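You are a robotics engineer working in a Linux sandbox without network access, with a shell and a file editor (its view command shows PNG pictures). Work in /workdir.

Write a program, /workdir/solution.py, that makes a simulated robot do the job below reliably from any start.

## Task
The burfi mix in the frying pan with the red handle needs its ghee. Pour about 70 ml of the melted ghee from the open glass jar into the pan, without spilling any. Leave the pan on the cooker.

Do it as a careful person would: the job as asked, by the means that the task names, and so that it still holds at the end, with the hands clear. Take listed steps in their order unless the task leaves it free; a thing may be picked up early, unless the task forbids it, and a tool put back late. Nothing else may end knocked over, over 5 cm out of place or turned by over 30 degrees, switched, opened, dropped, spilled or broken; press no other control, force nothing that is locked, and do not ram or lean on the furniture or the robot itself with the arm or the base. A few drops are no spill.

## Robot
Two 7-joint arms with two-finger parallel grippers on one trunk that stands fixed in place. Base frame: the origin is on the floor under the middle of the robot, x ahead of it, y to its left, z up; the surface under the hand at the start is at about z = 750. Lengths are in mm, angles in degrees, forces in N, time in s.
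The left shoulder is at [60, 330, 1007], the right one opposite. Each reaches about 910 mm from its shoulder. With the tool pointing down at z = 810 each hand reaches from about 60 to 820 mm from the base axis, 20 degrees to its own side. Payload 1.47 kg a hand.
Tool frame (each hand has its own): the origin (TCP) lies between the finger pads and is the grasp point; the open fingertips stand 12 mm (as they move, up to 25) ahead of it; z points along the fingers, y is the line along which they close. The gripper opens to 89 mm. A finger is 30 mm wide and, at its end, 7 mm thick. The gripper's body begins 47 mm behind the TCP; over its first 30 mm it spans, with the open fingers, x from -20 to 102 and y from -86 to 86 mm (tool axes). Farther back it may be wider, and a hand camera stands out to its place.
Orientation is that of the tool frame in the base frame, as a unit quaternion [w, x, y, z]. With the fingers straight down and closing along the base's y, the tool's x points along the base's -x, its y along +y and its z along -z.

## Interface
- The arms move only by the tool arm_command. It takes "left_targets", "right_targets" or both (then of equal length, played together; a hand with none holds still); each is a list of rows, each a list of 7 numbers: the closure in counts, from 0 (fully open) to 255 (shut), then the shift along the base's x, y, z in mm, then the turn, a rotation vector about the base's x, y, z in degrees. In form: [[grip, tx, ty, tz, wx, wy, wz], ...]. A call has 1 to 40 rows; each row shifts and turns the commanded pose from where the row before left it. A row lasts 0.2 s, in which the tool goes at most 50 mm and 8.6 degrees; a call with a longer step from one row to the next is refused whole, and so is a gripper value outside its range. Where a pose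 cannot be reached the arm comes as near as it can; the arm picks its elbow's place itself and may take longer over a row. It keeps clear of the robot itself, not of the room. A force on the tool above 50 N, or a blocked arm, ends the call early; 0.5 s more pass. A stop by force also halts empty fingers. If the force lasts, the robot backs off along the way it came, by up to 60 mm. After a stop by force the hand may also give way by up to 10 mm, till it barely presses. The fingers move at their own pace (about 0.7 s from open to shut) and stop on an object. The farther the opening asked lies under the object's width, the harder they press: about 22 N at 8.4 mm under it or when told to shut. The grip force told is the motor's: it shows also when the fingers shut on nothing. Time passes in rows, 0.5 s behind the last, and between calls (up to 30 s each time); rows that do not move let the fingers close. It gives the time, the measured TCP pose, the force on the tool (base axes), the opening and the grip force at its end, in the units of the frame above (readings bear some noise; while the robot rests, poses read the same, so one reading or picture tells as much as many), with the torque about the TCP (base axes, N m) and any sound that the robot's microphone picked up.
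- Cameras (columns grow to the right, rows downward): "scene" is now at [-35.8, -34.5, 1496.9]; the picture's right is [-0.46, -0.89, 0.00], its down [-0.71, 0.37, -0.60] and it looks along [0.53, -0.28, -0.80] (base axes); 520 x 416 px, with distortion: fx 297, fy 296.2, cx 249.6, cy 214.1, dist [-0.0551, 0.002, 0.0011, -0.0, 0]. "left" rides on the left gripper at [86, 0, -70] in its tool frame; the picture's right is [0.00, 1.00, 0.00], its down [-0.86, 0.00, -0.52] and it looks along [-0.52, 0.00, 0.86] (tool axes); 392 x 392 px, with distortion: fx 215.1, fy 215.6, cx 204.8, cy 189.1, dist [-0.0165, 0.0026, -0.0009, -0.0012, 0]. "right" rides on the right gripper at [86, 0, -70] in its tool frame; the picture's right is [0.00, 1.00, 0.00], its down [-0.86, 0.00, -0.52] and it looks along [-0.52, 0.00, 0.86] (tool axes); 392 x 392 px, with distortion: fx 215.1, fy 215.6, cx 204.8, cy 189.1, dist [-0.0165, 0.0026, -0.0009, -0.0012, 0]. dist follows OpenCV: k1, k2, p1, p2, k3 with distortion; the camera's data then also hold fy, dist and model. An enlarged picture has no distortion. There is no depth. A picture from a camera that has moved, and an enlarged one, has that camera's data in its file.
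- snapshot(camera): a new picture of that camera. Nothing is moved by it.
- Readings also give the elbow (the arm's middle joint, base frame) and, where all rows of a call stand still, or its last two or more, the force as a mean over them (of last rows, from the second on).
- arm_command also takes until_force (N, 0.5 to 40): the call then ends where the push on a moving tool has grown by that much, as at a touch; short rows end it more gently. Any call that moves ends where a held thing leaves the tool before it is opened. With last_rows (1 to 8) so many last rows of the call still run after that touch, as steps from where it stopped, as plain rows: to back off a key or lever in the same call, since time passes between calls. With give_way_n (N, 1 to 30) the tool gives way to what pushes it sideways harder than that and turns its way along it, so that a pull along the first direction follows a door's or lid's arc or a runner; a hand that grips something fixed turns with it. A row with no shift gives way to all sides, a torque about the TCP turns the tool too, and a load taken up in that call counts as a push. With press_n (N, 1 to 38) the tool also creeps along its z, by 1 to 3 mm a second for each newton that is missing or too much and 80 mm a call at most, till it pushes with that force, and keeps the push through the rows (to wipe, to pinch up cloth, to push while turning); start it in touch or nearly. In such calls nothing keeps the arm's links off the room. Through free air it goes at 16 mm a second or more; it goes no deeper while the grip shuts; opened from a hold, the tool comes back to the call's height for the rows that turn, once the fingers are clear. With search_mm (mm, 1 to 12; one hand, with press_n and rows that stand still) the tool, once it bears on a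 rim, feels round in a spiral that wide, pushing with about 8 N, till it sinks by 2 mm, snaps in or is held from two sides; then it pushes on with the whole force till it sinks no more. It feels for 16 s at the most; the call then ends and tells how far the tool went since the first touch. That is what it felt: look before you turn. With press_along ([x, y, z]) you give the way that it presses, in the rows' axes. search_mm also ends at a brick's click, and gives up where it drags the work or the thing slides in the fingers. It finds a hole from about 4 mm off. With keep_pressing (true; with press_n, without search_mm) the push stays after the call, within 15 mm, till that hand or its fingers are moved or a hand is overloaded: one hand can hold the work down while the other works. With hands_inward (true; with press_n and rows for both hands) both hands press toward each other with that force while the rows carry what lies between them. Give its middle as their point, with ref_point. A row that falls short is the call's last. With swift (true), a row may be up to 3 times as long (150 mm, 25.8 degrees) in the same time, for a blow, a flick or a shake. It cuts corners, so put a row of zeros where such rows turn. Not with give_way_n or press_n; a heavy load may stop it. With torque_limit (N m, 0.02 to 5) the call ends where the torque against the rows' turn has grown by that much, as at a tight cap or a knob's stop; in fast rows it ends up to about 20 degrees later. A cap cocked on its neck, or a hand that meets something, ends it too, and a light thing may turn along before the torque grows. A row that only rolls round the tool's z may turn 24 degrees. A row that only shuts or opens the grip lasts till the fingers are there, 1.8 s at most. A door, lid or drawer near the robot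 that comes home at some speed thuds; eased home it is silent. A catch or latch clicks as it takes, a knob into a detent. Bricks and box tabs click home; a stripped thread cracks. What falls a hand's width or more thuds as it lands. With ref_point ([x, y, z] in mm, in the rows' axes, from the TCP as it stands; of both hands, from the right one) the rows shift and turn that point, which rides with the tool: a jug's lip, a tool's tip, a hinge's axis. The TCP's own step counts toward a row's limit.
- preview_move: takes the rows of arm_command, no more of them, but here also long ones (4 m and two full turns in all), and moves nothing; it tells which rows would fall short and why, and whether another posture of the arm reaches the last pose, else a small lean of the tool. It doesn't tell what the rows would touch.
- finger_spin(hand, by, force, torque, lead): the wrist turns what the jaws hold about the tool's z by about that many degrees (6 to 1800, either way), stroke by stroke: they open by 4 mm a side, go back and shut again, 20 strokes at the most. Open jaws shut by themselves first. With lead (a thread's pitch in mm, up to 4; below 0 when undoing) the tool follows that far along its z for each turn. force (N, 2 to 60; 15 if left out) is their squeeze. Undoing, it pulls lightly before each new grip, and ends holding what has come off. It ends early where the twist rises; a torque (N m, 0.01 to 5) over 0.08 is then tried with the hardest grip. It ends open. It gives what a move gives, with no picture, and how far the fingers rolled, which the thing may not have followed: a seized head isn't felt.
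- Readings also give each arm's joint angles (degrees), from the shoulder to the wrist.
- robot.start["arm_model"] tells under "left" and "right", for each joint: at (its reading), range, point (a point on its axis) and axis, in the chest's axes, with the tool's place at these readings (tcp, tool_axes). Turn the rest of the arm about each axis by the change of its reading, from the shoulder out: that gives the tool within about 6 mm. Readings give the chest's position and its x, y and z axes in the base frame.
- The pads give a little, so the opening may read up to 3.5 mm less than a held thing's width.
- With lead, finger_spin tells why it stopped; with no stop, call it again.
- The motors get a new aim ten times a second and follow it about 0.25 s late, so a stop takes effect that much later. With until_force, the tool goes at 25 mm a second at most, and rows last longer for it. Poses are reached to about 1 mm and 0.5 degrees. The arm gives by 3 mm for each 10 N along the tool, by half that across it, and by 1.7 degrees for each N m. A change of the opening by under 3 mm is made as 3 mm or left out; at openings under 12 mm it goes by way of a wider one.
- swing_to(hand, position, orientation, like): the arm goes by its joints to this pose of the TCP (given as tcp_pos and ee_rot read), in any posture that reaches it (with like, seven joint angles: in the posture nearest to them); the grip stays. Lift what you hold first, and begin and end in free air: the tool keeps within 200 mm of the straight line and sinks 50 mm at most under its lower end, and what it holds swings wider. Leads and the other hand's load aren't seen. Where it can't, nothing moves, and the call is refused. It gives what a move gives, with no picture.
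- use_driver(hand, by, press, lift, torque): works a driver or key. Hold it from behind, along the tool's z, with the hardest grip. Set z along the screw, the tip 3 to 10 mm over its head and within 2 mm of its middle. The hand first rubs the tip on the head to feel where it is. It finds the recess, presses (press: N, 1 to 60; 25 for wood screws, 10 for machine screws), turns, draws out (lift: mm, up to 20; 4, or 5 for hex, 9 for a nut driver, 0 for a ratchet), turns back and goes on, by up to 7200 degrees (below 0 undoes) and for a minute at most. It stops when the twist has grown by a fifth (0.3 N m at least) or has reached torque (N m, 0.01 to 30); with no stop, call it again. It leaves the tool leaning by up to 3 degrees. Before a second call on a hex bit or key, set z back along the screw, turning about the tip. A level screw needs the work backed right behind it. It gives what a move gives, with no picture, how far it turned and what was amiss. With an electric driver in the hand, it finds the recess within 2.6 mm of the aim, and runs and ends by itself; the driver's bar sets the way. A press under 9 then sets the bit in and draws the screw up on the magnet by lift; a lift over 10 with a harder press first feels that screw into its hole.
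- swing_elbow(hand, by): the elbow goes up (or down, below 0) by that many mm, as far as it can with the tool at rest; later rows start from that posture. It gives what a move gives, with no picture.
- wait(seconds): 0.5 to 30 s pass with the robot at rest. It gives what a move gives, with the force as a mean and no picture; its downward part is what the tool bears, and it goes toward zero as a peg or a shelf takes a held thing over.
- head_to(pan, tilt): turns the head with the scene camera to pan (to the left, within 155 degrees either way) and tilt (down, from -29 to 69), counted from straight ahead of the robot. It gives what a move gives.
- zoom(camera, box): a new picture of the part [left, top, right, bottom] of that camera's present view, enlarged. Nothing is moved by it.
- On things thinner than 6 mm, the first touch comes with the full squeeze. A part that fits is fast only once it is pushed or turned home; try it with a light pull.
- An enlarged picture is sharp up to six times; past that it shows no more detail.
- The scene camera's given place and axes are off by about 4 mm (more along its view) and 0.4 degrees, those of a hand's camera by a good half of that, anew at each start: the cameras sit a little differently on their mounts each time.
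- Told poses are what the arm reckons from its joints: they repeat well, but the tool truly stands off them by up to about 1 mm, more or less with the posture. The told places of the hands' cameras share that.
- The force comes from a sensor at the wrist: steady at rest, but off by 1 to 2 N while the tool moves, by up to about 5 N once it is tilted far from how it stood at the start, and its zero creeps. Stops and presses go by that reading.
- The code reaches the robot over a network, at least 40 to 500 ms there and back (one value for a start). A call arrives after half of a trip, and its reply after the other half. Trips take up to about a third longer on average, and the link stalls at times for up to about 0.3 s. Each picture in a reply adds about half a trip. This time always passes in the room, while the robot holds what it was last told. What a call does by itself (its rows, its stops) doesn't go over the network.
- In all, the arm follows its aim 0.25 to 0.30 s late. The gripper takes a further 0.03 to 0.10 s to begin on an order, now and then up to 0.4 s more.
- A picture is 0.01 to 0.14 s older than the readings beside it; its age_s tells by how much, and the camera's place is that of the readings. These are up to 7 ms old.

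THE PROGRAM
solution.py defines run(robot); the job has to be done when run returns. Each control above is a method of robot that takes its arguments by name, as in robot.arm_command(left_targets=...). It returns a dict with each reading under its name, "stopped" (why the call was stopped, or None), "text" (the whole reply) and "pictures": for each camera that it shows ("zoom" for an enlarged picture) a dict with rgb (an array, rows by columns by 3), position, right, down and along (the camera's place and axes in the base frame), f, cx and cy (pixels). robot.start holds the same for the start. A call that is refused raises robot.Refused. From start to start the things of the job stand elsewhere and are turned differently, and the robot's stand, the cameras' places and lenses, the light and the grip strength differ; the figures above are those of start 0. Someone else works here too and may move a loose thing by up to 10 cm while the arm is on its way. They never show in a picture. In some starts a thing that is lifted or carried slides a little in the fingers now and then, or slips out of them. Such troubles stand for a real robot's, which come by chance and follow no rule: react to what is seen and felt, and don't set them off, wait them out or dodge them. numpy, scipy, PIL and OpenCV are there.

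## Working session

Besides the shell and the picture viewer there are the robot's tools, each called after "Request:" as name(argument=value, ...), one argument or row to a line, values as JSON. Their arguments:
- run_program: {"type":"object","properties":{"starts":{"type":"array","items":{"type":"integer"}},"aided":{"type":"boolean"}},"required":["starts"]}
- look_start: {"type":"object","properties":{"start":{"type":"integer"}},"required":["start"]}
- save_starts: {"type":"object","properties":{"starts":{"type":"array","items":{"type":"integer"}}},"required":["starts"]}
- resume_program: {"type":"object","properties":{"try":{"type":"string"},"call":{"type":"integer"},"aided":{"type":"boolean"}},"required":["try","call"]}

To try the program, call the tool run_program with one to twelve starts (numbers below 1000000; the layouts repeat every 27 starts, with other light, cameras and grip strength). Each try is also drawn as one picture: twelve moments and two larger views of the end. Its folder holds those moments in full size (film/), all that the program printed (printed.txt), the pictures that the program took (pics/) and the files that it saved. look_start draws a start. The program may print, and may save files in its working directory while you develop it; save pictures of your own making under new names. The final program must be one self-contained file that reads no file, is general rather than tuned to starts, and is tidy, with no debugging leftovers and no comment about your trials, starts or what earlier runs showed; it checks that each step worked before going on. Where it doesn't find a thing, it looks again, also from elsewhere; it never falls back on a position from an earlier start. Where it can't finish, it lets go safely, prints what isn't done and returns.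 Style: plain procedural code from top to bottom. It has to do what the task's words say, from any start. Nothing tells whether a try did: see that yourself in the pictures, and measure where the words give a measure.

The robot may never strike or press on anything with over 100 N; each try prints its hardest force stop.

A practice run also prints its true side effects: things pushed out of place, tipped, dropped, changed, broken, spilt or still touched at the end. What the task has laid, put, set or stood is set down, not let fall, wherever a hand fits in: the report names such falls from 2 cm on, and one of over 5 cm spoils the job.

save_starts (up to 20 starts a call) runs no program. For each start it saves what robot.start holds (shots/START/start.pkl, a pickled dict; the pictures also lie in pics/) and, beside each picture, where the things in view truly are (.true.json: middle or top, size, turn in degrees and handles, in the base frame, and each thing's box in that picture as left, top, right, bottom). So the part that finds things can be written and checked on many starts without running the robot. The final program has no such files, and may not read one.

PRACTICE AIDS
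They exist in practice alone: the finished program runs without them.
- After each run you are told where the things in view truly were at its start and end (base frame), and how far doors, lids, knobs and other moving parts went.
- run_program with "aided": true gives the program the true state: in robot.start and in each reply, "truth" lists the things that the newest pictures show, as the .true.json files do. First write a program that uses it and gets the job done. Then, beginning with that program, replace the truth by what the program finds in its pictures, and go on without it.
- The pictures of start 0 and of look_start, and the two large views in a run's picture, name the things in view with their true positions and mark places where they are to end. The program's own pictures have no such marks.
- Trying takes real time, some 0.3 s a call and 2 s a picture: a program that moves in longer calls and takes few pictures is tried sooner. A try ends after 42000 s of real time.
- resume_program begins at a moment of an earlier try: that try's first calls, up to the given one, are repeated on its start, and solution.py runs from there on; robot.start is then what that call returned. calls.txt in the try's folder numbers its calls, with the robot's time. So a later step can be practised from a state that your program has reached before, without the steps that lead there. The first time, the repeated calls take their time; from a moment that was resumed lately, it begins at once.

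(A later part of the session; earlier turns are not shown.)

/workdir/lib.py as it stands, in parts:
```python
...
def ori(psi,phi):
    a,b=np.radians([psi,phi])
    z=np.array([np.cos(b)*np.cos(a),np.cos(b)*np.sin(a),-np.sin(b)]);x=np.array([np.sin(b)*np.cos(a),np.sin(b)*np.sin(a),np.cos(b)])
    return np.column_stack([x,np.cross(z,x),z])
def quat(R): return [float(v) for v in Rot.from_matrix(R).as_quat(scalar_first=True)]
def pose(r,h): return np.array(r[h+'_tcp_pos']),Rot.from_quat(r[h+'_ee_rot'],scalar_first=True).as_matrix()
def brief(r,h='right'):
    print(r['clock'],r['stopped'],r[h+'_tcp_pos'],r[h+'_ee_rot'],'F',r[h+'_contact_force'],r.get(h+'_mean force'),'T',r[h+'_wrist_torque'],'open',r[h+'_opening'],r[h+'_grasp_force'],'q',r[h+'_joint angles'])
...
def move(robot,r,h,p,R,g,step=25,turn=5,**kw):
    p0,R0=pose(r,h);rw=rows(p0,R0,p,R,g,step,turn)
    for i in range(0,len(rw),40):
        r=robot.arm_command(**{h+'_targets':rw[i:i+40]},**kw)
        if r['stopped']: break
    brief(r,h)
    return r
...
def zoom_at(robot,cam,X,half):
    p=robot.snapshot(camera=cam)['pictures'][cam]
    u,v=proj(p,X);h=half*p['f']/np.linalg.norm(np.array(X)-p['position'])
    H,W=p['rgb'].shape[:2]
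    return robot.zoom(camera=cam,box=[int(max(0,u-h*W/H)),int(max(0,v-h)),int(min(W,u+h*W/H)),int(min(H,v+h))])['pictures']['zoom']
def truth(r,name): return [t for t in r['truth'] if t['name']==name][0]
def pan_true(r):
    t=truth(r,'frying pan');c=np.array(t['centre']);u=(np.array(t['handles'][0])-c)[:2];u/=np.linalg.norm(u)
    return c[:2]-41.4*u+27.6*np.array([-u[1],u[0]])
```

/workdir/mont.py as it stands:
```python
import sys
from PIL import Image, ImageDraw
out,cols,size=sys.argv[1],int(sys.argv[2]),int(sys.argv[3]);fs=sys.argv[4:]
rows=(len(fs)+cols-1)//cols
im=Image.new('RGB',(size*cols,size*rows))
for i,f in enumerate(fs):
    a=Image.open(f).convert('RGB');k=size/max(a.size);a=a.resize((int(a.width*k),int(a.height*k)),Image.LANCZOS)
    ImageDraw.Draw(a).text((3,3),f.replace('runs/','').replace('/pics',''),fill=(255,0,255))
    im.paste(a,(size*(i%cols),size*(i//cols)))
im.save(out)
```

View /workdir/pics/a.png

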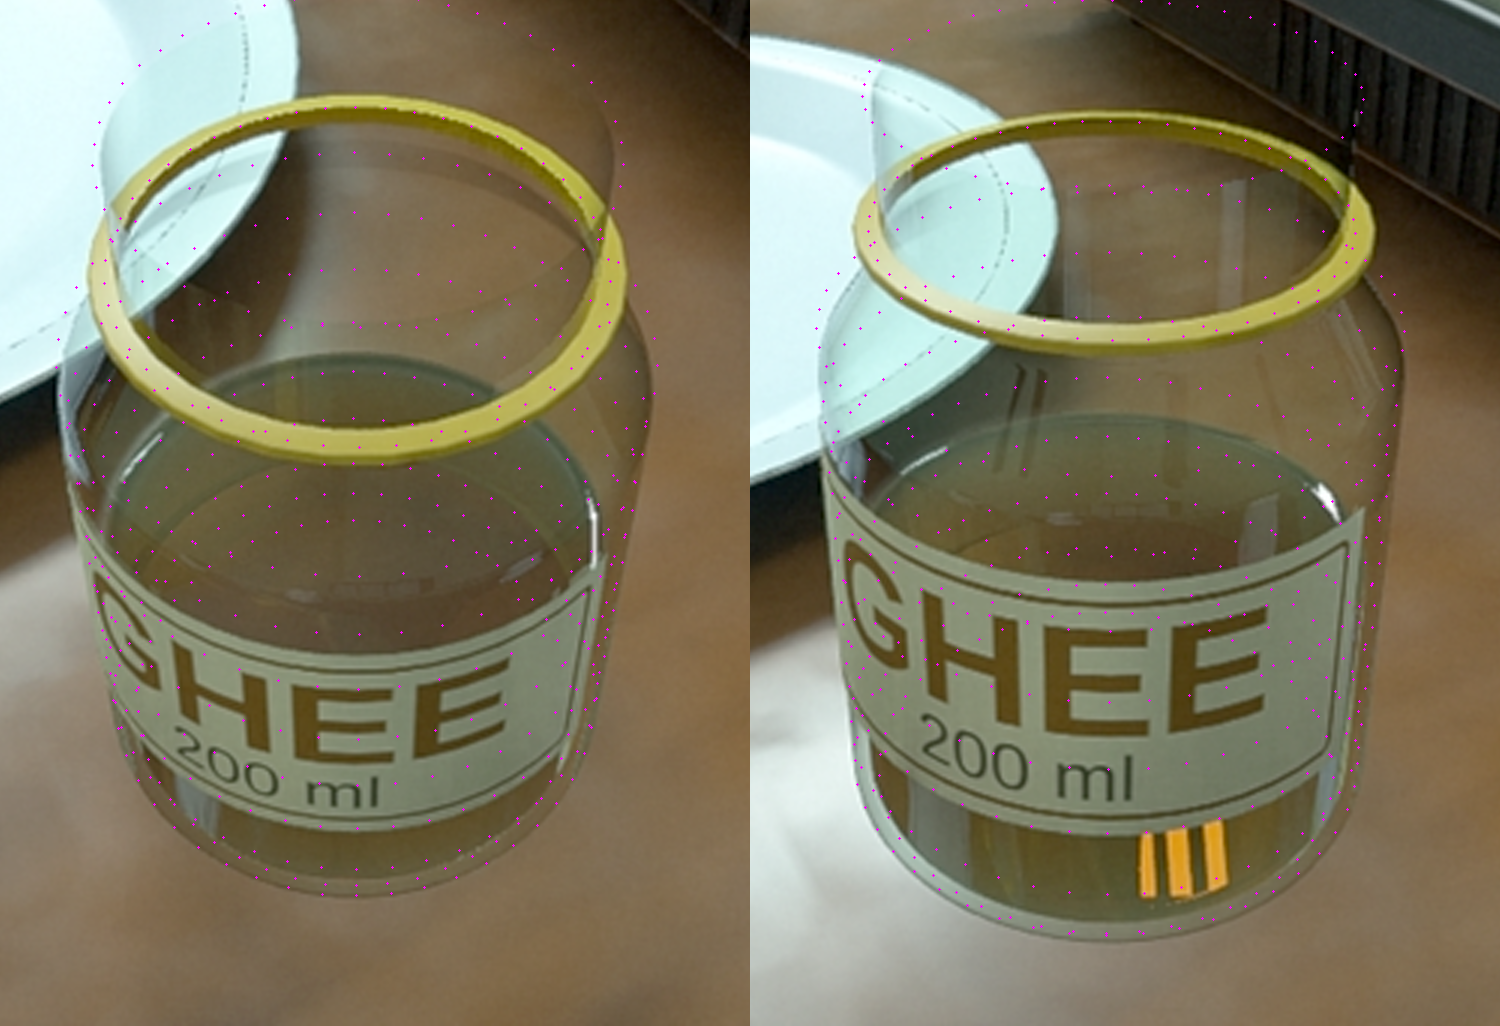

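```bash
cd /workdir; cat > t3.py <<'E'
def run(robot):
    r=robot.start
    J=np.array(truth(r,'ghee jar')['centre']);P=pan_true(r)
    psi,phi=-30,31
    Lp,LR=np.array([330,520,1150]),pose(r,'left')[1]
    r=move(robot,r,'left',Lp,LR,0,step=45);lq=r['left_joint angles']
    R=ori(psi,phi);G=np.array([J[0],J[1],802])-3*R[:,2]
    r=robot.swing_to(hand='right',position=[350,-100,1050],orientation=quat(ori(-30,50)),like=[65,10,0,130,-50,65,140]);brief(r)
    r=move(robot,r,'right',G-70*R[:,2],R,0,step=40)
    r=move(robot,r,'right',G,R,0,step=15)
    r=robot.wait(seconds=1.5);brief(r)
    r=robot.arm_command(right_targets=[[255,0,0,0,0,0,0]]*2);brief(r)
    box=[105,150,305,350]
    robot.zoom(camera='right',box=box)
    r=move(robot,r,'right',G+[0,0,15],R,255,step=5)
    r=robot.wait(seconds=1.5);brief(r)
    r=move(robot,r,'right',G+[0,0,170],R,255,step=15)
    fw=np.array([np.cos(np.radians(psi)),np.sin(np.radians(psi)),0])
    lipT=R.T@(np.array([J[0],J[1],848])+26*fw-G)
    midT=R.T@(np.array([J[0],J[1],799])-G)
    def at(tilt):
        Rt=ori(psi,phi+tilt);t=np.radians(tilt)
        lip=np.r_[P,max(890,870+98*np.cos(t)+9*np.sin(t))]
        return lip-Rt@lipT,Rt
    r=move(robot,r,'right',at(0)[0]+[0,0,40],R,255,step=15)
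    r=move(robot,r,'right',*at(0),255,step=15)
    RL=ori(-115,-20);cam=np.r_[P-26*fw[:2],950]-230*np.array([np.cos(np.radians(-115)),np.sin(np.radians(-115)),0])+[0,0,30]
    r=robot.swing_to(hand='left',position=[float(v) for v in cam-RL@[86,0,-70]],orientation=quat(RL));brief(r,'left')
    def look():
        p,Rt=pose(r,'right')
        robot.zoom(camera='right',box=box)
        zoom_at(robot,'left',p+Rt@midT,68)
    r=robot.wait(seconds=1.5);brief(r)
    look()
    for t in (20,40,60,68,78):
        r=move(robot,r,'right',*at(t),255,step=10,turn=2 if t<70 else .6)
    for k in range(3):
        r=robot.wait(seconds=.5);print('   ',r['clock'],r['right_mean force'],r['text'][-200:] if 'sound' in r['text'] else '')
        look()
        r=robot.wait(seconds=2.5);print('   ',r['clock'],r['right_mean force'])
    for t in (68,50):
        r=move(robot,r,'right',*at(t),255,step=15,turn=2)
    look()
    for t in (25,0):
        r=move(robot,r,'right',*at(t),255,step=15,turn=3)
    for k in (1,5,15):
        r=robot.wait(seconds=k);brief(r)
        look()
    r=robot.swing_to(hand='left',position=[float(v) for v in Lp],orientation=quat(LR),like=lq);brief(r,'left')
    r=move(robot,r,'right',at(0)[0]+[0,0,40],R,255,step=15)
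    r=move(robot,r,'right',G+[0,0,170],R,255,step=15)
    r=move(robot,r,'right',G+[0,0,10],R,255,step=15)
    assert np.linalg.norm(pose(r,'right')[0]-G)<15
    r=robot.wait(seconds=1.5);brief(r)
    r=move(robot,r,'right',G+[0,0,-5],R,255,step=2,until_force=3)
    print(r['text'])
    r=robot.arm_command(right_targets=[[0,0,0,0,0,0,0]]*2);brief(r)
    r=robot.wait(seconds=1.5);brief(r)
    robot.zoom(camera='right',box=box)
    r=move(robot,r,'right',G-70*R[:,2],R,0,step=15)
    zoom_at(robot,'right',J+[0,0,15],60)
E
cat lib.py t3.py > solution.py
```

```text
(no output)
```

Request:
run_program(
  starts=[2],
  aided=true,
)

```text
start 2: the program crashed; ended at 29 s after 13 calls; force stops 0; side effects: none; picture: runs/007_start2/film.png
truly, at the start (base frame, mm): ghee jar middle [310.0, 24.0, 799.0], turned -52.0 degrees; frying pan middle [593.0, -197.0, 854.0], turned -62.0 degrees; plus key middle [365.0, -98.0, 811.0], slid to -0.0 (shut 0.0, open 0.0); heat key middle [365.0, -302.0, 811.0], slid to -0.0 (shut 0.0, open 0.0); minus key middle [365.0, -75.0, 811.0], slid to -0.0 (shut 0.0, open 0.0); ghee jar lid middle [320.0, 160.0, 757.0], turned 90.0 degrees; power key middle [365.0, -325.0, 811.0], slid to -0.0 (shut 0.0, open 0.0); wooden paddle middle [432.0, 263.0, 755.0], turned 90.0 degrees; mixer jar lid middle [328.0, 275.0, 769.0], turned 90.0 degrees; speed knob middle [334.0, 377.0, 800.0], turned to 0.0 degrees (shut 0.0, open 120.0); induction cooker middle [532.0, -200.0, 781.0], turned 90.0 degrees; burfi portion middle [517.0, 299.0, 771.0]; white plate middle [599.0, 105.0, 760.0], turned 90.0 degrees; mixer grinder middle [384.0, 463.0, 816.0], turned -30.0 degrees; wooden board middle [575.0, 325.0, 756.0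], turned 93.0 degrees; burfi portion middle [573.0, 358.0, 772.0]
truly, at the end (base frame, mm): ghee jar middle [545.0, -142.0, 918.0], turned -52.0 degrees; frying pan middle [593.0, -197.0, 854.0], turned -62.0 degrees; induction cooker middle [532.0, -200.0, 781.0], turned 90.0 degrees; plus key middle [365.0, -98.0, 811.0], slid to -0.0 (shut 0.0, open 0.0); minus key middle [365.0, -75.0, 811.0], slid to -0.0 (shut 0.0, open 0.0); white plate middle [599.0, 105.0, 760.0], turned 90.0 degrees; polythene sheet middle [573.0, -417.0, 764.0], its own corners [[635.0, -459.0, 771.0], [563.0, -344.0, 776.0], [565.0, -357.0, 777.0], [618.0, -458.0, 797.0]], 44% lying open; ghee lump middle [512.0, -422.0, 763.0]; flowered plate middle [537.0, -441.0, 760.0], turned 90.0 degrees; mixer grinder middle [384.0, 463.0, 816.0], turned -30.0 degrees; speed knob middle [334.0, 377.0, 800.0], turned to 0.0 degrees (shut 0.0, open 120.0); ghee jar lid middle [320.0, 160.0, 757.0], turned 90.0 degrees; checked towel middle [355.0, -492.0, 754.0], its own corners [[412.0, -598.0, 751.0], [410.0, -374.0, 751.0], [291.0, -390.0, 763.0], [294.0, -609.0, 757.0]], 34% lying open; wooden paddle middle [432.0, 263.0, 755.0], turned 90.0 degrees
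truly, parts that move: plus key slides from 0 (shut) to 0 (open) mm: -0 at the start, -0 to -0 on the way, -0 at the end; heat key slides from 0 (shut) to 0 (open) mm: -0 at the start, -0 to -0 on the way, -0 at the end; minus key slides from 0 (shut) to 0 (open) mm: -0 at the start, -0 to -0 on the way, -0 at the end; power key slides from 0 (shut) to 0 (open) mm: -0 at the start, -0 to -0 on the way, -0 at the end; speed knob turns from 0 (shut) to 120 (open) degrees: 0 at the start, 0 to 0 on the way, 0 at the end
 1.0, -0.003] F [-0.4, -0.5, 0.3] None T [0.05, -0.06, 0.0] open 88.8 0.0 q [62.3, -61.9, -42.3, 106.9, -42.6, 119.1, -165.0]
8.1 None [349.6, -99.5, 1050.3] [0.089, 0.907, -0.244, 0.33] F [2.4, -0.3, 1.7] None T [0.1, 0.41, -0.09] open 88.8 0.0 q [64.7, -25.2, -2.4, 134.9, -42.3, 77.0, 105.1]
10.4 None [256.1, 54.7, 839.1] [0.127, 0.841, -0.226, 0.474] F [3.4, -0.2, 2.1] None T [0.14, 0.5, -0.19] open 88.8 0.1 q [77.8, 25.5, 10.3, 117.9, -53.7, 82.4, 149.2]
12.2 None [307.6, 25.6, 803.7] [0.128, 0.84, -0.225, 0.477] F [3.3, -0.3, 2.4] None T [0.16, 0.52, -0.17] open 88.8 0.0 q [73.5, 27.3, 6.7, 122.6, -60.0, 75.0, 151.6]
14.5 None [307.4, 25.8, 804.0] [0.127, 0.84, -0.225, 0.477] F [3.2, 0.0, 2.5] [3.42, -0.06, 2.58] T [0.15, 0.53, -0.19] open 88.8 0.0 q [73.5, 27.2, 6.8, 122.7, -60.0, 75.0, 151.6]
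16.0 None [307.3, 25.8, 804.0] [0.127, 0.84, -0.225, 0.477] F [3.8, 0.4, 2.6] [3.39, -0.1, 2.73] T [0.11, 0.55, -0.24] open 66.8 27.4 q [73.5, 27.2, 6.8, 122.7, -60.0, 75.0, 151.6]
17.8 None [308.4, 24.2, 817.5] [0.128, 0.84, -0.225, 0.477] F [3.2, -0.3, 0.0] None T [0.16, 0.52, -0.17] open 66.8 27.9 q [73.3, 25.0, 6.9, 123.4, -59.5, 75.6, 150.2]
20.0 None [308.5, 24.4, 817.5] [0.127, 0.84, -0.225, 0.477] F [3.2, 0.0, -0.1] [3.27, -0.09, -0.03] T [0.15, 0.51, -0.19] open 66.8 28.0 q [73.3, 25.0, 6.9, 123.3, -59.5, 75.6, 150.2]
23.0 None [307.2, 25.9, 974.6] [0.13, 0.841, -0.223, 0.476] F [3.7, -0.1, 0.1] None T [0.16, 0.56, -0.21] open 66.8 27.4 q [72.7, 6.7, 9.3, 120.8, -53.6, 87.3, 132.4]
27.7 None [541.3, -140.2, 962.7] [0.127, 0.843, -0.225, 0.473] F [3.1, 0.1, 0.2] None T [0.15, 0.54, -0.2] open 66.8 27.7 q [48.7, 1.4, -10.1, 130.9, -77.3, 54.3, 122.1]
29.1 None [542.2, -140.4, 922.9] [0.127, 0.841, -0.224, 0.476] F [3.4, -0.3, 0.0] None T [0.16, 0.54, -0.18] open 66.8 28.0 q [48.2, 6.4, -10.0, 131.5, -81.3, 52.7, 128.9]
Traceback (most recent call last):
  File "solution.py", line 66, in run
    r=robot.swing_to(hand='left',position=[float(v) for v in cam-RL@[86,0,-70]],orientation=quat(RL));brief(r,'left')
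Refused: it found no way there; nothing moved
```

```bash
cd /workdir; D=runs/007_start2; head -c 5000 $D/printed.txt; ls $D/pics | grep zoom.png | tr '\n' ' '; python3 mont.py pics/a.png 4 392 $(ls $D/pics/*zoom.png | sed -n 2,17p)
```

```text
2.4 None [329.1, 520.3, 1149.4] [0.001, -0.001, 1.0, -0.003] F [-0.4, -0.5, 0.3] None T [0.05, -0.06, 0.0] open 88.8 0.0 q [62.3, -61.9, -42.3, 106.9, -42.6, 119.1, -165.0]
8.1 None [349.6, -99.5, 1050.3] [0.089, 0.907, -0.244, 0.33] F [2.4, -0.3, 1.7] None T [0.1, 0.41, -0.09] open 88.8 0.0 q [64.7, -25.2, -2.4, 134.9, -42.3, 77.0, 105.1]
10.4 None [256.1, 54.7, 839.1] [0.127, 0.841, -0.226, 0.474] F [3.4, -0.2, 2.1] None T [0.14, 0.5, -0.19] open 88.8 0.1 q [77.8, 25.5, 10.3, 117.9, -53.7, 82.4, 149.2]
12.2 None [307.6, 25.6, 803.7] [0.128, 0.84, -0.225, 0.477] F [3.3, -0.3, 2.4] None T [0.16, 0.52, -0.17] open 88.8 0.0 q [73.5, 27.3, 6.7, 122.6, -60.0, 75.0, 151.6]
14.5 None [307.4, 25.8, 804.0] [0.127, 0.84, -0.225, 0.477] F [3.2, 0.0, 2.5] [3.42, -0.06, 2.58] T [0.15, 0.53, -0.19] open 88.8 0.0 q [73.5, 27.2, 6.8, 122.7, -60.0, 75.0, 151.6]
16.0 None [307.3, 25.8, 804.0] [0.127, 0.84, -0.225, 0.477] F [3.8, 0.4, 2.6] [3.39, -0.1, 2.73] T [0.11, 0.55, -0.24] open 66.8 27.4 q [73.5, 27.2, 6.8, 122.7, -60.0, 75.0, 151.6]
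17.8 None [308.4, 24.2, 817.5] [0.128, 0.84, -0.225, 0.477] F [3.2, -0.3, 0.0] None T [0.16, 0.52, -0.17] open 66.8 27.9 q [73.3, 25.0, 6.9, 123.4, -59.5, 75.6, 150.2]
20.0 None [308.5, 24.4, 817.5] [0.127, 0.84, -0.225, 0.477] F [3.2, 0.0, -0.1] [3.27, -0.09, -0.03] T [0.15, 0.51, -0.19] open 66.8 28.0 q [73.3, 25.0, 6.9, 123.3, -59.5, 75.6, 150.2]
23.0 None [307.2, 25.9, 974.6] [0.13, 0.841, -0.223, 0.476] F [3.7, -0.1, 0.1] None T [0.16, 0.56, -0.21] open 66.8 27.4 q [72.7, 6.7, 9.3, 120.8, -53.6, 87.3, 132.4]
27.7 None [541.3, -140.2, 962.7] [0.127, 0.843, -0.225, 0.473] F [3.1, 0.1, 0.2] None T [0.15, 0.54, -0.2] open 66.8 27.7 q [48.7, 1.4, -10.1, 130.9, -77.3, 54.3, 122.1]
29.1 None [542.2, -140.4, 922.9] [0.127, 0.841, -0.224, 0.476] F [3.4, -0.3, 0.0] None T [0.16, 0.54, -0.18] open 66.8 28.0 q [48.2, 6.4, -10.0, 131.5, -81.3, 52.7, 128.9]
Traceback (most recent call last):
  File "solution.py", line 66, in run
    r=robot.swing_to(hand='left',position=[float(v) for v in cam-RL@[86,0,-70]],orientation=quat(RL));brief(r,'left')
Refused: it found no way there; nothing moved
009_zoom.png Traceback (most recent call last):
    fh = fp.fileno()
         ^^^^^^^^^
AttributeError: '_idat' object has no attribute 'fileno'

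During handling of the above exception, another exception occurred:

Traceback (most recent call last):
  File "/workdir/mont.py", line 10, in <module>
    im.save(out)
    ~~~~~~~^^^^^
ValueError: cannot write empty image
```

View /workdir/pics/a.png

```bash
cd /workdir; python3 - <<'E'
s=open('t3.py').read()
a=s.index("    RL=ori(-115");b=s.index("    def look():")
s=s[:a]+"    r=robot.swing_to(hand='left',position=[float(P[0]+70),float(P[1]+260),920],orientation=quat(ori(-110,5)));brief(r,'left')\n"+s[b:]
open('t3.py','w').write(s)
E
cat lib.py t3.py > solution.py
```

```text
(no output)
```

Request:
run_program(
  starts=[2],
  aided=true,
)

```text
start 2: the program ran to its end; ended at 128 s after 68 calls; force stops 0; side effects: spilled 4 ml or g; spilled 4 ml, and the words allow no drop; something was spilt; picture: runs/008_start2/film.png
truly, at the start (base frame, mm): ghee jar middle [310.0, 24.0, 799.0], turned -52.0 degrees; frying pan middle [593.0, -197.0, 854.0], turned -62.0 degrees; plus key middle [365.0, -98.0, 811.0], slid to -0.0 (shut 0.0, open 0.0); heat key middle [365.0, -302.0, 811.0], slid to -0.0 (shut 0.0, open 0.0); minus key middle [365.0, -75.0, 811.0], slid to -0.0 (shut 0.0, open 0.0); ghee jar lid middle [320.0, 160.0, 757.0], turned 90.0 degrees; power key middle [365.0, -325.0, 811.0], slid to -0.0 (shut 0.0, open 0.0); wooden paddle middle [432.0, 263.0, 755.0], turned 90.0 degrees; mixer jar lid middle [328.0, 275.0, 769.0], turned 90.0 degrees; speed knob middle [334.0, 377.0, 800.0], turned to 0.0 degrees (shut 0.0, open 120.0); induction cooker middle [532.0, -200.0, 781.0], turned 90.0 degrees; burfi portion middle [517.0, 299.0, 771.0]; white plate middle [599.0, 105.0, 760.0], turned 90.0 degrees; mixer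 grinder middle [384.0, 463.0, 816.0], turned -30.0 degrees; wooden board middle [575.0, 325.0, 756.0], turned 93.0 degrees; burfi portion middle [573.0, 358.0, 772.0]
truly, at the end (base frame, mm): ghee jar middle [311.0, 24.0, 799.0], turned -52.0 degrees; frying pan middle [593.0, -197.0, 854.0], turned -62.0 degrees; ghee jar lid middle [320.0, 160.0, 757.0], turned 90.0 degrees; minus key middle [365.0, -75.0, 811.0], slid to -0.0 (shut 0.0, open 0.0); plus key middle [365.0, -98.0, 811.0], slid to -0.0 (shut 0.0, open 0.0); mixer jar lid middle [328.0, 275.0, 769.0], turned 90.0 degrees; wooden paddle middle [432.0, 263.0, 755.0], turned 90.0 degrees; speed knob middle [334.0, 377.0, 800.0], turned to 0.0 degrees (shut 0.0, open 120.0); mixer grinder middle [384.0, 463.0, 816.0], turned -30.0 degrees; white plate middle [599.0, 105.0, 760.0], turned 90.0 degrees; burfi portion middle [517.0, 299.0, 771.0]; induction cooker middle [532.0, -200.0, 781.0], turned 90.0 degrees; wooden board middle [575.0, 325.0, 756.0], turned 93.0 degrees; burfi portion middle [573.0, 358.0, 772.0]
truly, parts that move: plus key slides from 0 (shut) to 0 (open) mm: -0 at the start, -0 to -0 on the way, -0 at the end; heat key slides from 0 (shut) to 0 (open) mm: -0 at the start, -0 to -0 on the way, -0 at the end; minus key slides from 0 (shut) to 0 (open) mm: -0 at the start, -0 to -0 on the way, -0 at the end; power key slides from 0 (shut) to 0 (open) mm: -0 at the start, -0 to -0 on the way, -0 at the end; speed knob turns from 0 (shut) to 120 (open) degrees: 0 at the start, 0 to 0 on the way, 0 at the end
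[0.128, 0.84, -0.223, 0.477] F [3.2, -0.2, -0.1] None T [0.14, 0.49, -0.17] open 66.8 28.1 q [50.6, 1.3, -11.9, 131.1, -77.9, 54.6, 122.4]
113.6 None [307.7, 25.9, 974.0] [0.128, 0.84, -0.226, 0.476] F [3.1, -0.3, -0.2] None T [0.14, 0.46, -0.14] open 66.8 27.6 q [70.5, 6.8, 11.6, 120.7, -53.9, 87.5, 133.0]
116.6 None [307.3, 24.7, 813.3] [0.127, 0.841, -0.225, 0.475] F [3.4, 0.0, -0.1] None T [0.13, 0.51, -0.2] open 66.8 27.9 q [73.6, 25.5, 6.6, 123.3, -59.4, 75.1, 150.4]
118.8 None [307.4, 24.6, 812.9] [0.128, 0.841, -0.225, 0.475] F [3.2, -0.2, -0.3] [3.28, -0.16, -0.29] T [0.13, 0.47, -0.16] open 66.8 28.0 q [73.5, 25.5, 6.6, 123.3, -59.4, 75.0, 150.4]
121.0 stopped in row 7 (right hand): the force on the tool changed by as much as was asked; the commanded pose now lies on the row's line, as far along as the tool got [308.1, 25.2, 804.0] [0.127, 0.841, -0.225, 0.475] F [3.1, 0.0, 1.9] None T [0.13, 0.45, -0.14] open 66.8 27.4 q [73.6, 26.9, 6.5, 122.9, -59.9, 74.5, 151.3]
clock: 121.0
left_tcp_pos: [330.5, 519.7, 1150.1]
left_ee_rot: [-0.002, -0.003, 1.0, -0.001]
left_contact_force: [-0.2, 0.0, -0.3]
left_wrist_torque: [-0.01, -0.03, 0.0]
left_opening: 88.8
left_grasp_force: 0.0
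left_joint angles: [61.2, -60.4, -42.7, 106.7, -41.8, 118.2, -165.9]
left_elbow: [-22.1, 553.9, 1185.1]
right_tcp_pos: [308.1, 25.2, 804.0]
right_ee_rot: [0.127, 0.841, -0.225, 0.475]
right_contact_force: [3.1, 0.0, 1.9]
right_wrist_torque: [0.13, 0.45, -0.14]
right_opening: 66.8
right_grasp_force: 27.4
right_joint angles: [73.6, 26.9, 6.5, 122.9, -59.9, 74.5, 151.3]
right_elbow: [105.0, -156.2, 1245.0]
right joints allow a turn about the tool's z of: [20.0, -330.0]
chest position: [-0.0, -0.1, 1007.1]
chest axes: [[1.0, 0.0, 0.0], [0.0, 1.0, 0.0], [0.0, 0.0, 1.0]]
head pan, tilt: [-27.0, 56.6]
stopped in row 7 (right hand): the force on the tool changed by as much as was asked; the commanded pose now lies on the row's line, as far along as the tool got
122.4 None [308.1, 25.2, 804.0] [0.127, 0.841, -0.225, 0.475] F [3.1, -0.5, 2.4] [3.28, -0.21, 2.2] T [0.17, 0.5, -0.14] open 88.3 0.0 q [73.6, 26.9, 6.5, 122.9, -59.9, 74.5, 151.3]
124.6 None [308.1, 25.2, 804.0] [0.127, 0.841, -0.225, 0.475] F [3.3, -0.3, 2.2] [3.27, -0.3, 2.22] T [0.15, 0.5, -0.16] open 88.3 0.1 q [73.6, 26.9, 6.5, 122.9, -59.9, 74.5, 151.3]
126.8 None [255.7, 54.6, 839.5] [0.127, 0.841, -0.225, 0.475] F [3.3, -0.1, 2.0] None T [0.12, 0.47, -0.19] open 88.3 0.0 q [78.0, 25.5, 10.3, 117.9, -53.7, 82.5, 149.2]
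```

```bash
cd /workdir; D=$(ls -d runs/* | tail -1); sed -n 10,30p $D/printed.txt; ls $D/pics | grep zoom.png | tr '\n' ' '; python3 mont.py pics/a.png 4 392 $(ls $D/pics/*zoom.png | sed -n 2,17p)
```

```text
27.7 None [541.3, -140.2, 962.7] [0.127, 0.843, -0.225, 0.473] F [3.1, 0.1, 0.2] None T [0.15, 0.54, -0.2] open 66.8 27.7 q [48.7, 1.4, -10.1, 130.9, -77.3, 54.3, 122.1]
29.1 None [542.2, -140.4, 922.9] [0.127, 0.841, -0.224, 0.476] F [3.4, -0.3, 0.0] None T [0.16, 0.54, -0.18] open 66.8 28.0 q [48.2, 6.4, -10.0, 131.5, -81.3, 52.7, 128.9]
32.4 None [637.0, 104.9, 920.1] [-0.554, -0.421, 0.605, -0.386] F [0.2, 0.0, -0.1] None T [-0.03, -0.01, -0.01] open 88.8 0.2 q [-13.0, 59.9, 19.5, 66.5, 59.2, 97.0, -124.4]
34.7 None [542.1, -140.4, 923.1] [0.128, 0.841, -0.225, 0.475] F [3.4, -0.2, -0.1] [3.41, -0.2, -0.07] T [0.15, 0.52, -0.18] open 66.8 28.1 q [48.3, 6.3, -10.0, 131.6, -81.2, 52.7, 128.9]
38.5 None [529.7, -134.3, 933.6] [0.085, 0.91, -0.244, 0.324] F [2.5, -0.3, -1.2] None T [0.07, 0.38, -0.09] open 66.8 28.1 q [44.4, 1.1, -11.1, 129.5, -54.3, 43.7, 102.2]
41.5 None [522.9, -130.0, 934.1] [0.042, 0.953, -0.254, 0.159] F [1.3, -0.3, -1.9] None T [0.04, 0.2, -0.02] open 66.8 28.1 q [41.1, 2.4, -12.3, 123.5, -21.8, 46.3, 72.8]
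44.3 None [521.2, -128.9, 928.8] [-0.002, 0.965, -0.261, -0.009] F [0.1, -0.1, -2.4] None T [-0.01, -0.01, 0.0] open 66.8 28.1 q [35.4, 9.1, -12.8, 112.4, 3.3, 59.5, 51.3]
45.8 None [521.7, -129.4, 925.5] [-0.021, 0.963, -0.256, -0.076] F [-0.5, -0.1, -2.7] None T [0.0, -0.1, -0.01] open 66.8 28.0 q [36.4, 13.4, -17.2, 107.0, 11.8, 66.6, 43.8]
50.1 None [523.0, -129.1, 918.8] [-0.041, 0.952, -0.257, -0.159] F [-1.3, 0.4, -3.1] None T [-0.05, -0.16, -0.02] open 66.8 28.3 q [31.6, 19.8, -16.5, 99.3, 19.3, 76.3, 38.6]
    51.4 [-1.02, 0.22, -3.0] 
    55.7 [-1.03, 0.22, -2.94]
    56.9 [-1.02, 0.25, -2.93] 
    61.3 [-1.02, 0.24, -2.91]
    62.6 [-1.04, 0.26, -2.89] 
    66.9 [-1.03, 0.24, -2.91]
68.7 None [520.7, -129.3, 924.4] [-0.021, 0.963, -0.257, -0.075] F [-0.7, 0.0, -3.0] None T [0.0, -0.09, 0.0] open 66.8 28.1 q [36.2, 13.2, -16.9, 107.4, 11.7, 66.2, 44.1]
71.2 None [521.7, -128.0, 934.2] [0.019, 0.963, -0.259, 0.075] F [0.3, 0.0, -2.5] None T [-0.01, 0.05, 0.01] open 66.8 27.7 q [42.6, 5.1, -16.6, 118.3, -7.4, 52.0, 60.5]
74.9 None [528.1, -132.6, 933.9] [0.075, 0.924, -0.246, 0.284] F [2.2, -0.1, -0.8] None T [0.05, 0.35, -0.08] open 66.8 27.7 q [46.9, 1.1, -14.8, 128.4, -46.0, 43.0, 94.4]
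77.5 None [540.8, -140.7, 923.4] [0.129, 0.841, -0.227, 0.474] F [3.4, -0.1, 0.0] None T [0.14, 0.52, -0.21] open 66.8 28.3 q [50.8, 6.3, -12.5, 131.5, -80.4, 52.7, 128.6]
79.3 None [541.0, -140.8, 923.1] [0.128, 0.841, -0.227, 0.473] F [3.1, 0.0, 0.0] [3.23, -0.01, 0.03] T [0.13, 0.51, -0.2] open 66.8 27.6 q [50.8, 6.3, -12.5, 131.5, -80.3, 52.7, 128.5]
86.2 None [541.0, -140.8, 923.1] [0.128, 0.841, -0.227, 0.473] F [3.3, 0.1, -0.1] [3.21, -0.01, 0.01] T [0.12, 0.49, -0.22] open 66.8 27.7 q [50.8, 6.3, -12.5, 131.5, -80.3, 52.7, 128.5]
009_zoom.png 020_zoom.png 022_zoom.png 031_zoom.png 033_zoom.png 037_zoom.png 039_zoom.png 043_zoom.png 045_zoom.png 050_zoom.png 052_zoom.png 058_zoom.png 060_zoom.png 063_zoom.png 065_zoom.png 068_zoom.png 070_zoom.png 082_zoom.png 085_zoom.png 
```

View /workdir/pics/a.png

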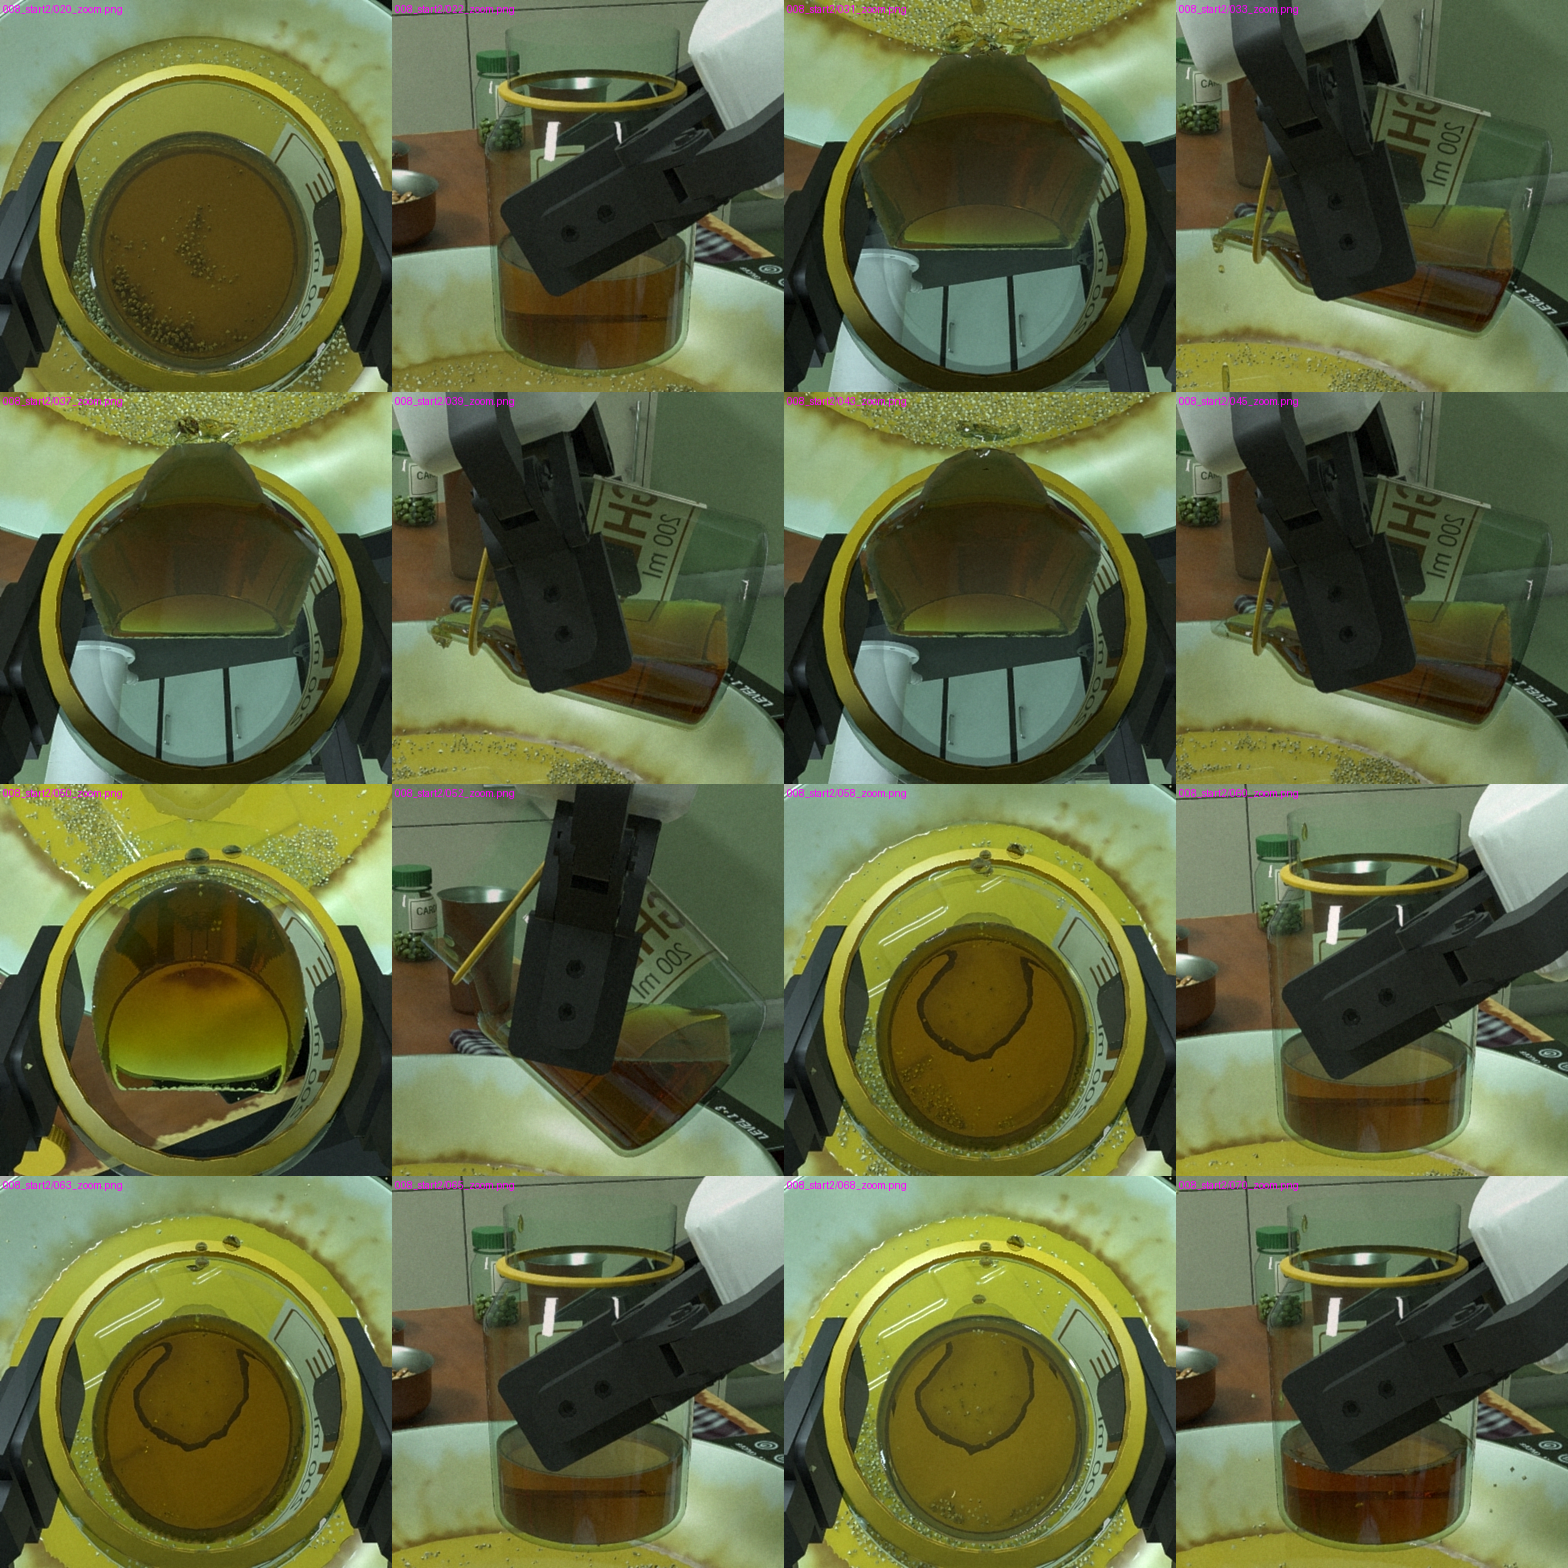

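View /workdir/runs/008_start2/film.png

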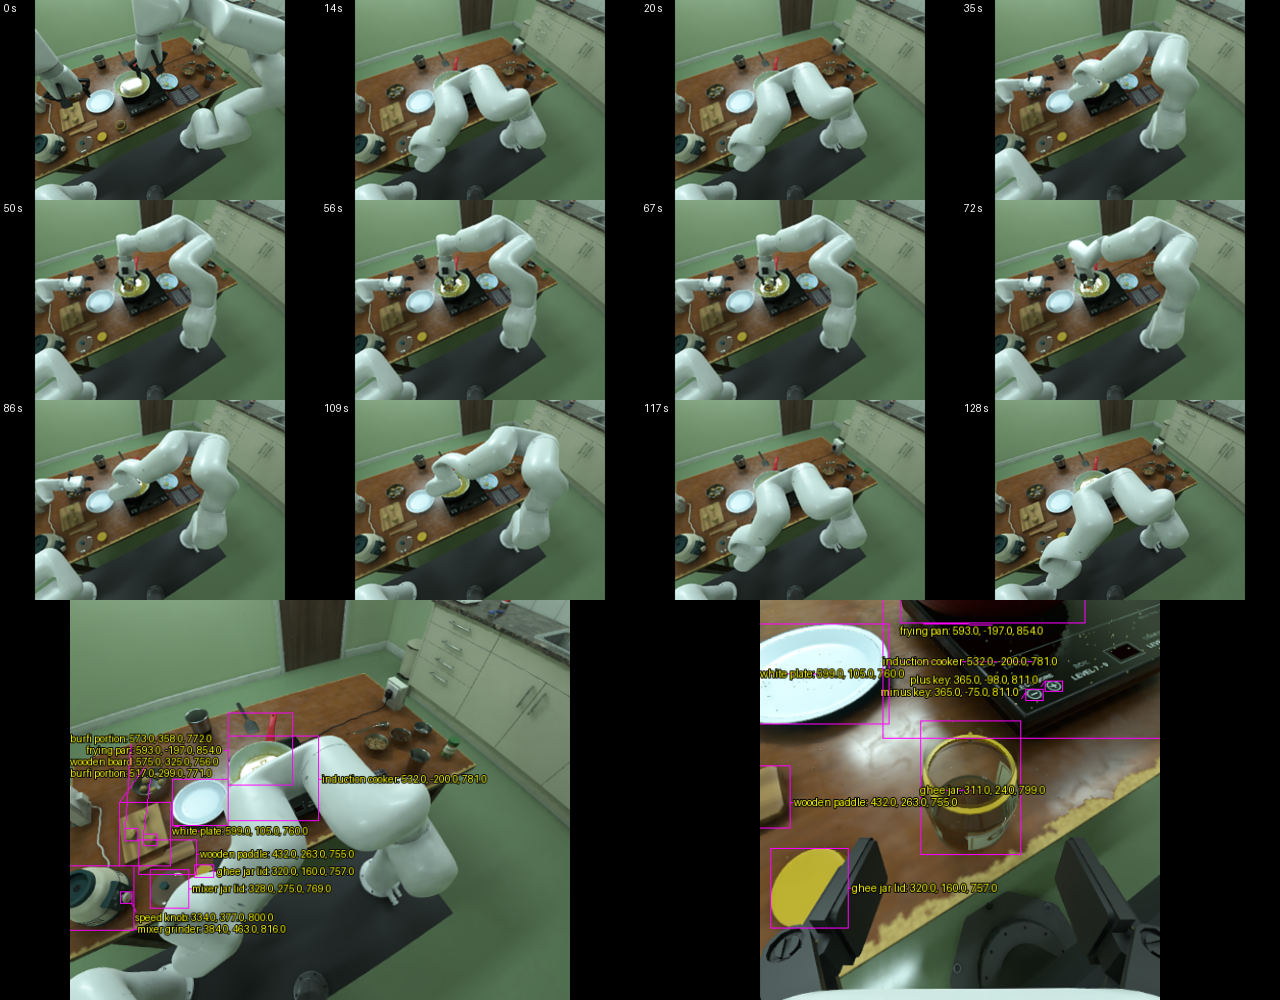

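```bash
cd /workdir; ls -l --time-style=full-iso runs/008_start2/pics/*png runs/008_start2/film/* | awk '{print $7,$9}' | head -60; ls -l --time-style=full-iso runs/006_start1/*.* solution.py t2.py | awk '{print $7,$9}'
```

```text
00:00:00.000000000 runs/008_start2/film/00_0s.png
00:00:00.000000000 runs/008_start2/film/01_14s.png
00:00:00.000000000 runs/008_start2/film/02_20s.png
00:00:00.000000000 runs/008_start2/film/03_35s.png
00:00:00.000000000 runs/008_start2/film/04_50s.png
00:00:00.000000000 runs/008_start2/film/05_56s.png
00:00:00.000000000 runs/008_start2/film/06_67s.png
00:00:00.000000000 runs/008_start2/film/07_72s.png
00:00:00.000000000 runs/008_start2/film/08_86s.png
00:00:00.000000000 runs/008_start2/film/09_109s.png
00:00:00.000000000 runs/008_start2/film/10_117s.png
00:00:00.000000000 runs/008_start2/film/11_128s.png
00:00:00.000000000 runs/008_start2/pics/000_left.png
00:00:00.000000000 runs/008_start2/pics/000_right.png
00:00:00.000000000 runs/008_start2/pics/000_scene.png
00:00:00.000000000 runs/008_start2/pics/009_zoom.png
00:00:00.000000000 runs/008_start2/pics/020_zoom.png
00:00:00.000000000 runs/008_start2/pics/021_left.png
00:00:00.000000000 runs/008_start2/pics/022_zoom.png
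00:00:00.000000000 runs/008_start2/pics/031_zoom.png
00:00:00.000000000 runs/008_start2/pics/032_left.png
00:00:00.000000000 runs/008_start2/pics/033_zoom.png
00:00:00.000000000 runs/008_start2/pics/037_zoom.png
00:00:00.000000000 runs/008_start2/pics/038_left.png
00:00:00.000000000 runs/008_start2/pics/039_zoom.png
00:00:00.000000000 runs/008_start2/pics/043_zoom.png
00:00:00.000000000 runs/008_start2/pics/044_left.png
00:00:00.000000000 runs/008_start2/pics/045_zoom.png
00:00:00.000000000 runs/008_start2/pics/050_zoom.png
00:00:00.000000000 runs/008_start2/pics/051_left.png
00:00:00.000000000 runs/008_start2/pics/052_zoom.png
00:00:00.000000000 runs/008_start2/pics/058_zoom.png
00:00:00.000000000 runs/008_start2/pics/059_left.png
00:00:00.000000000 runs/008_start2/pics/060_zoom.png
00:00:00.000000000 runs/008_start2/pics/063_zoom.png
00:00:00.000000000 runs/008_start2/pics/064_left.png
00:00:00.000000000 runs/008_start2/pics/065_zoom.png
00:00:00.000000000 runs/008_start2/pics/068_zoom.png
00:00:00.000000000 runs/008_start2/pics/069_left.png
00:00:00.000000000 runs/008_start2/pics/070_zoom.png
00:00:00.000000000 runs/008_start2/pics/082_zoom.png
00:00:00.000000000 runs/008_start2/pics/084_right.png
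00:00:00.000000000 runs/008_start2/pics/085_zoom.png
00:00:00.000000000 runs/006_start1/calls.txt
00:00:00.000000000 runs/006_start1/film.png
10:23:33.134878886 runs/006_start1/printed.txt
09:45:41.357788190 runs/006_start1/solution.py
11:21:18.105551763 solution.py
09:45:27.530795349 t2.py
```

```bash
cd /workdir; D=runs/008_start2; python3 mont.py pics/a.png 2 784 $D/pics/{084_right,069_left,064_left,051_left}.png; grep -i "sound\|hear\|sizz" $D/printed.txt; cat $D/calls.txt | tr '\n' ';'
```

```text
1 2.4 s arm_command;2 8.1 s swing_to;3 10.4 s arm_command;4 12.2 s arm_command;5 14.5 s wait;6 16.0 s arm_command;7 16.3 s zoom;8 17.8 s arm_command;9 20.0 s wait;10 23.0 s arm_command;11 27.7 s arm_command;12 29.1 s arm_command;13 32.4 s swing_to;14 34.7 s wait;15 34.9 s zoom;16 35.3 s snapshot;17 35.6 s zoom;18 38.5 s arm_command;19 41.5 s arm_command;20 44.3 s arm_command;21 45.8 s arm_command;22 50.1 s arm_command;23 51.4 s wait;24 51.6 s zoom;25 52.0 s snapshot;26 52.3 s zoom;27 55.7 s wait;28 56.9 s wait;29 57.2 s zoom;30 57.6 s snapshot;31 57.9 s zoom;32 61.3 s wait;33 62.6 s wait;34 62.8 s zoom;35 63.2 s snapshot;36 63.6 s zoom;37 66.9 s wait;38 68.7 s arm_command;39 71.2 s arm_command;40 71.5 s zoom;41 71.9 s snapshot;42 72.3 s zoom;43 74.9 s arm_command;44 77.5 s arm_command;45 79.3 s wait;46 79.5 s zoom;47 79.9 s snapshot;48 80.3 s zoom;49 86.2 s wait;50 86.4 s zoom;51 86.8 s snapshot;52 87.2 s zoom;53 103.1 s wait;54 103.3 s zoom;55 103.7 s snapshot;56 104.1 s zoom;57 107.5 s swing_to;58 108.9 s arm_command;59 113.6 s arm_command;60 116.6 s arm_command;61 118.8 s wait;62 121.0 s arm_command;63 122.4 s arm_command;64 124.6 s wait;65 124.9 s zoom;66 126.8 s arm_command;67 127.0 s snapshot;68 127.4 s zoom;
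```

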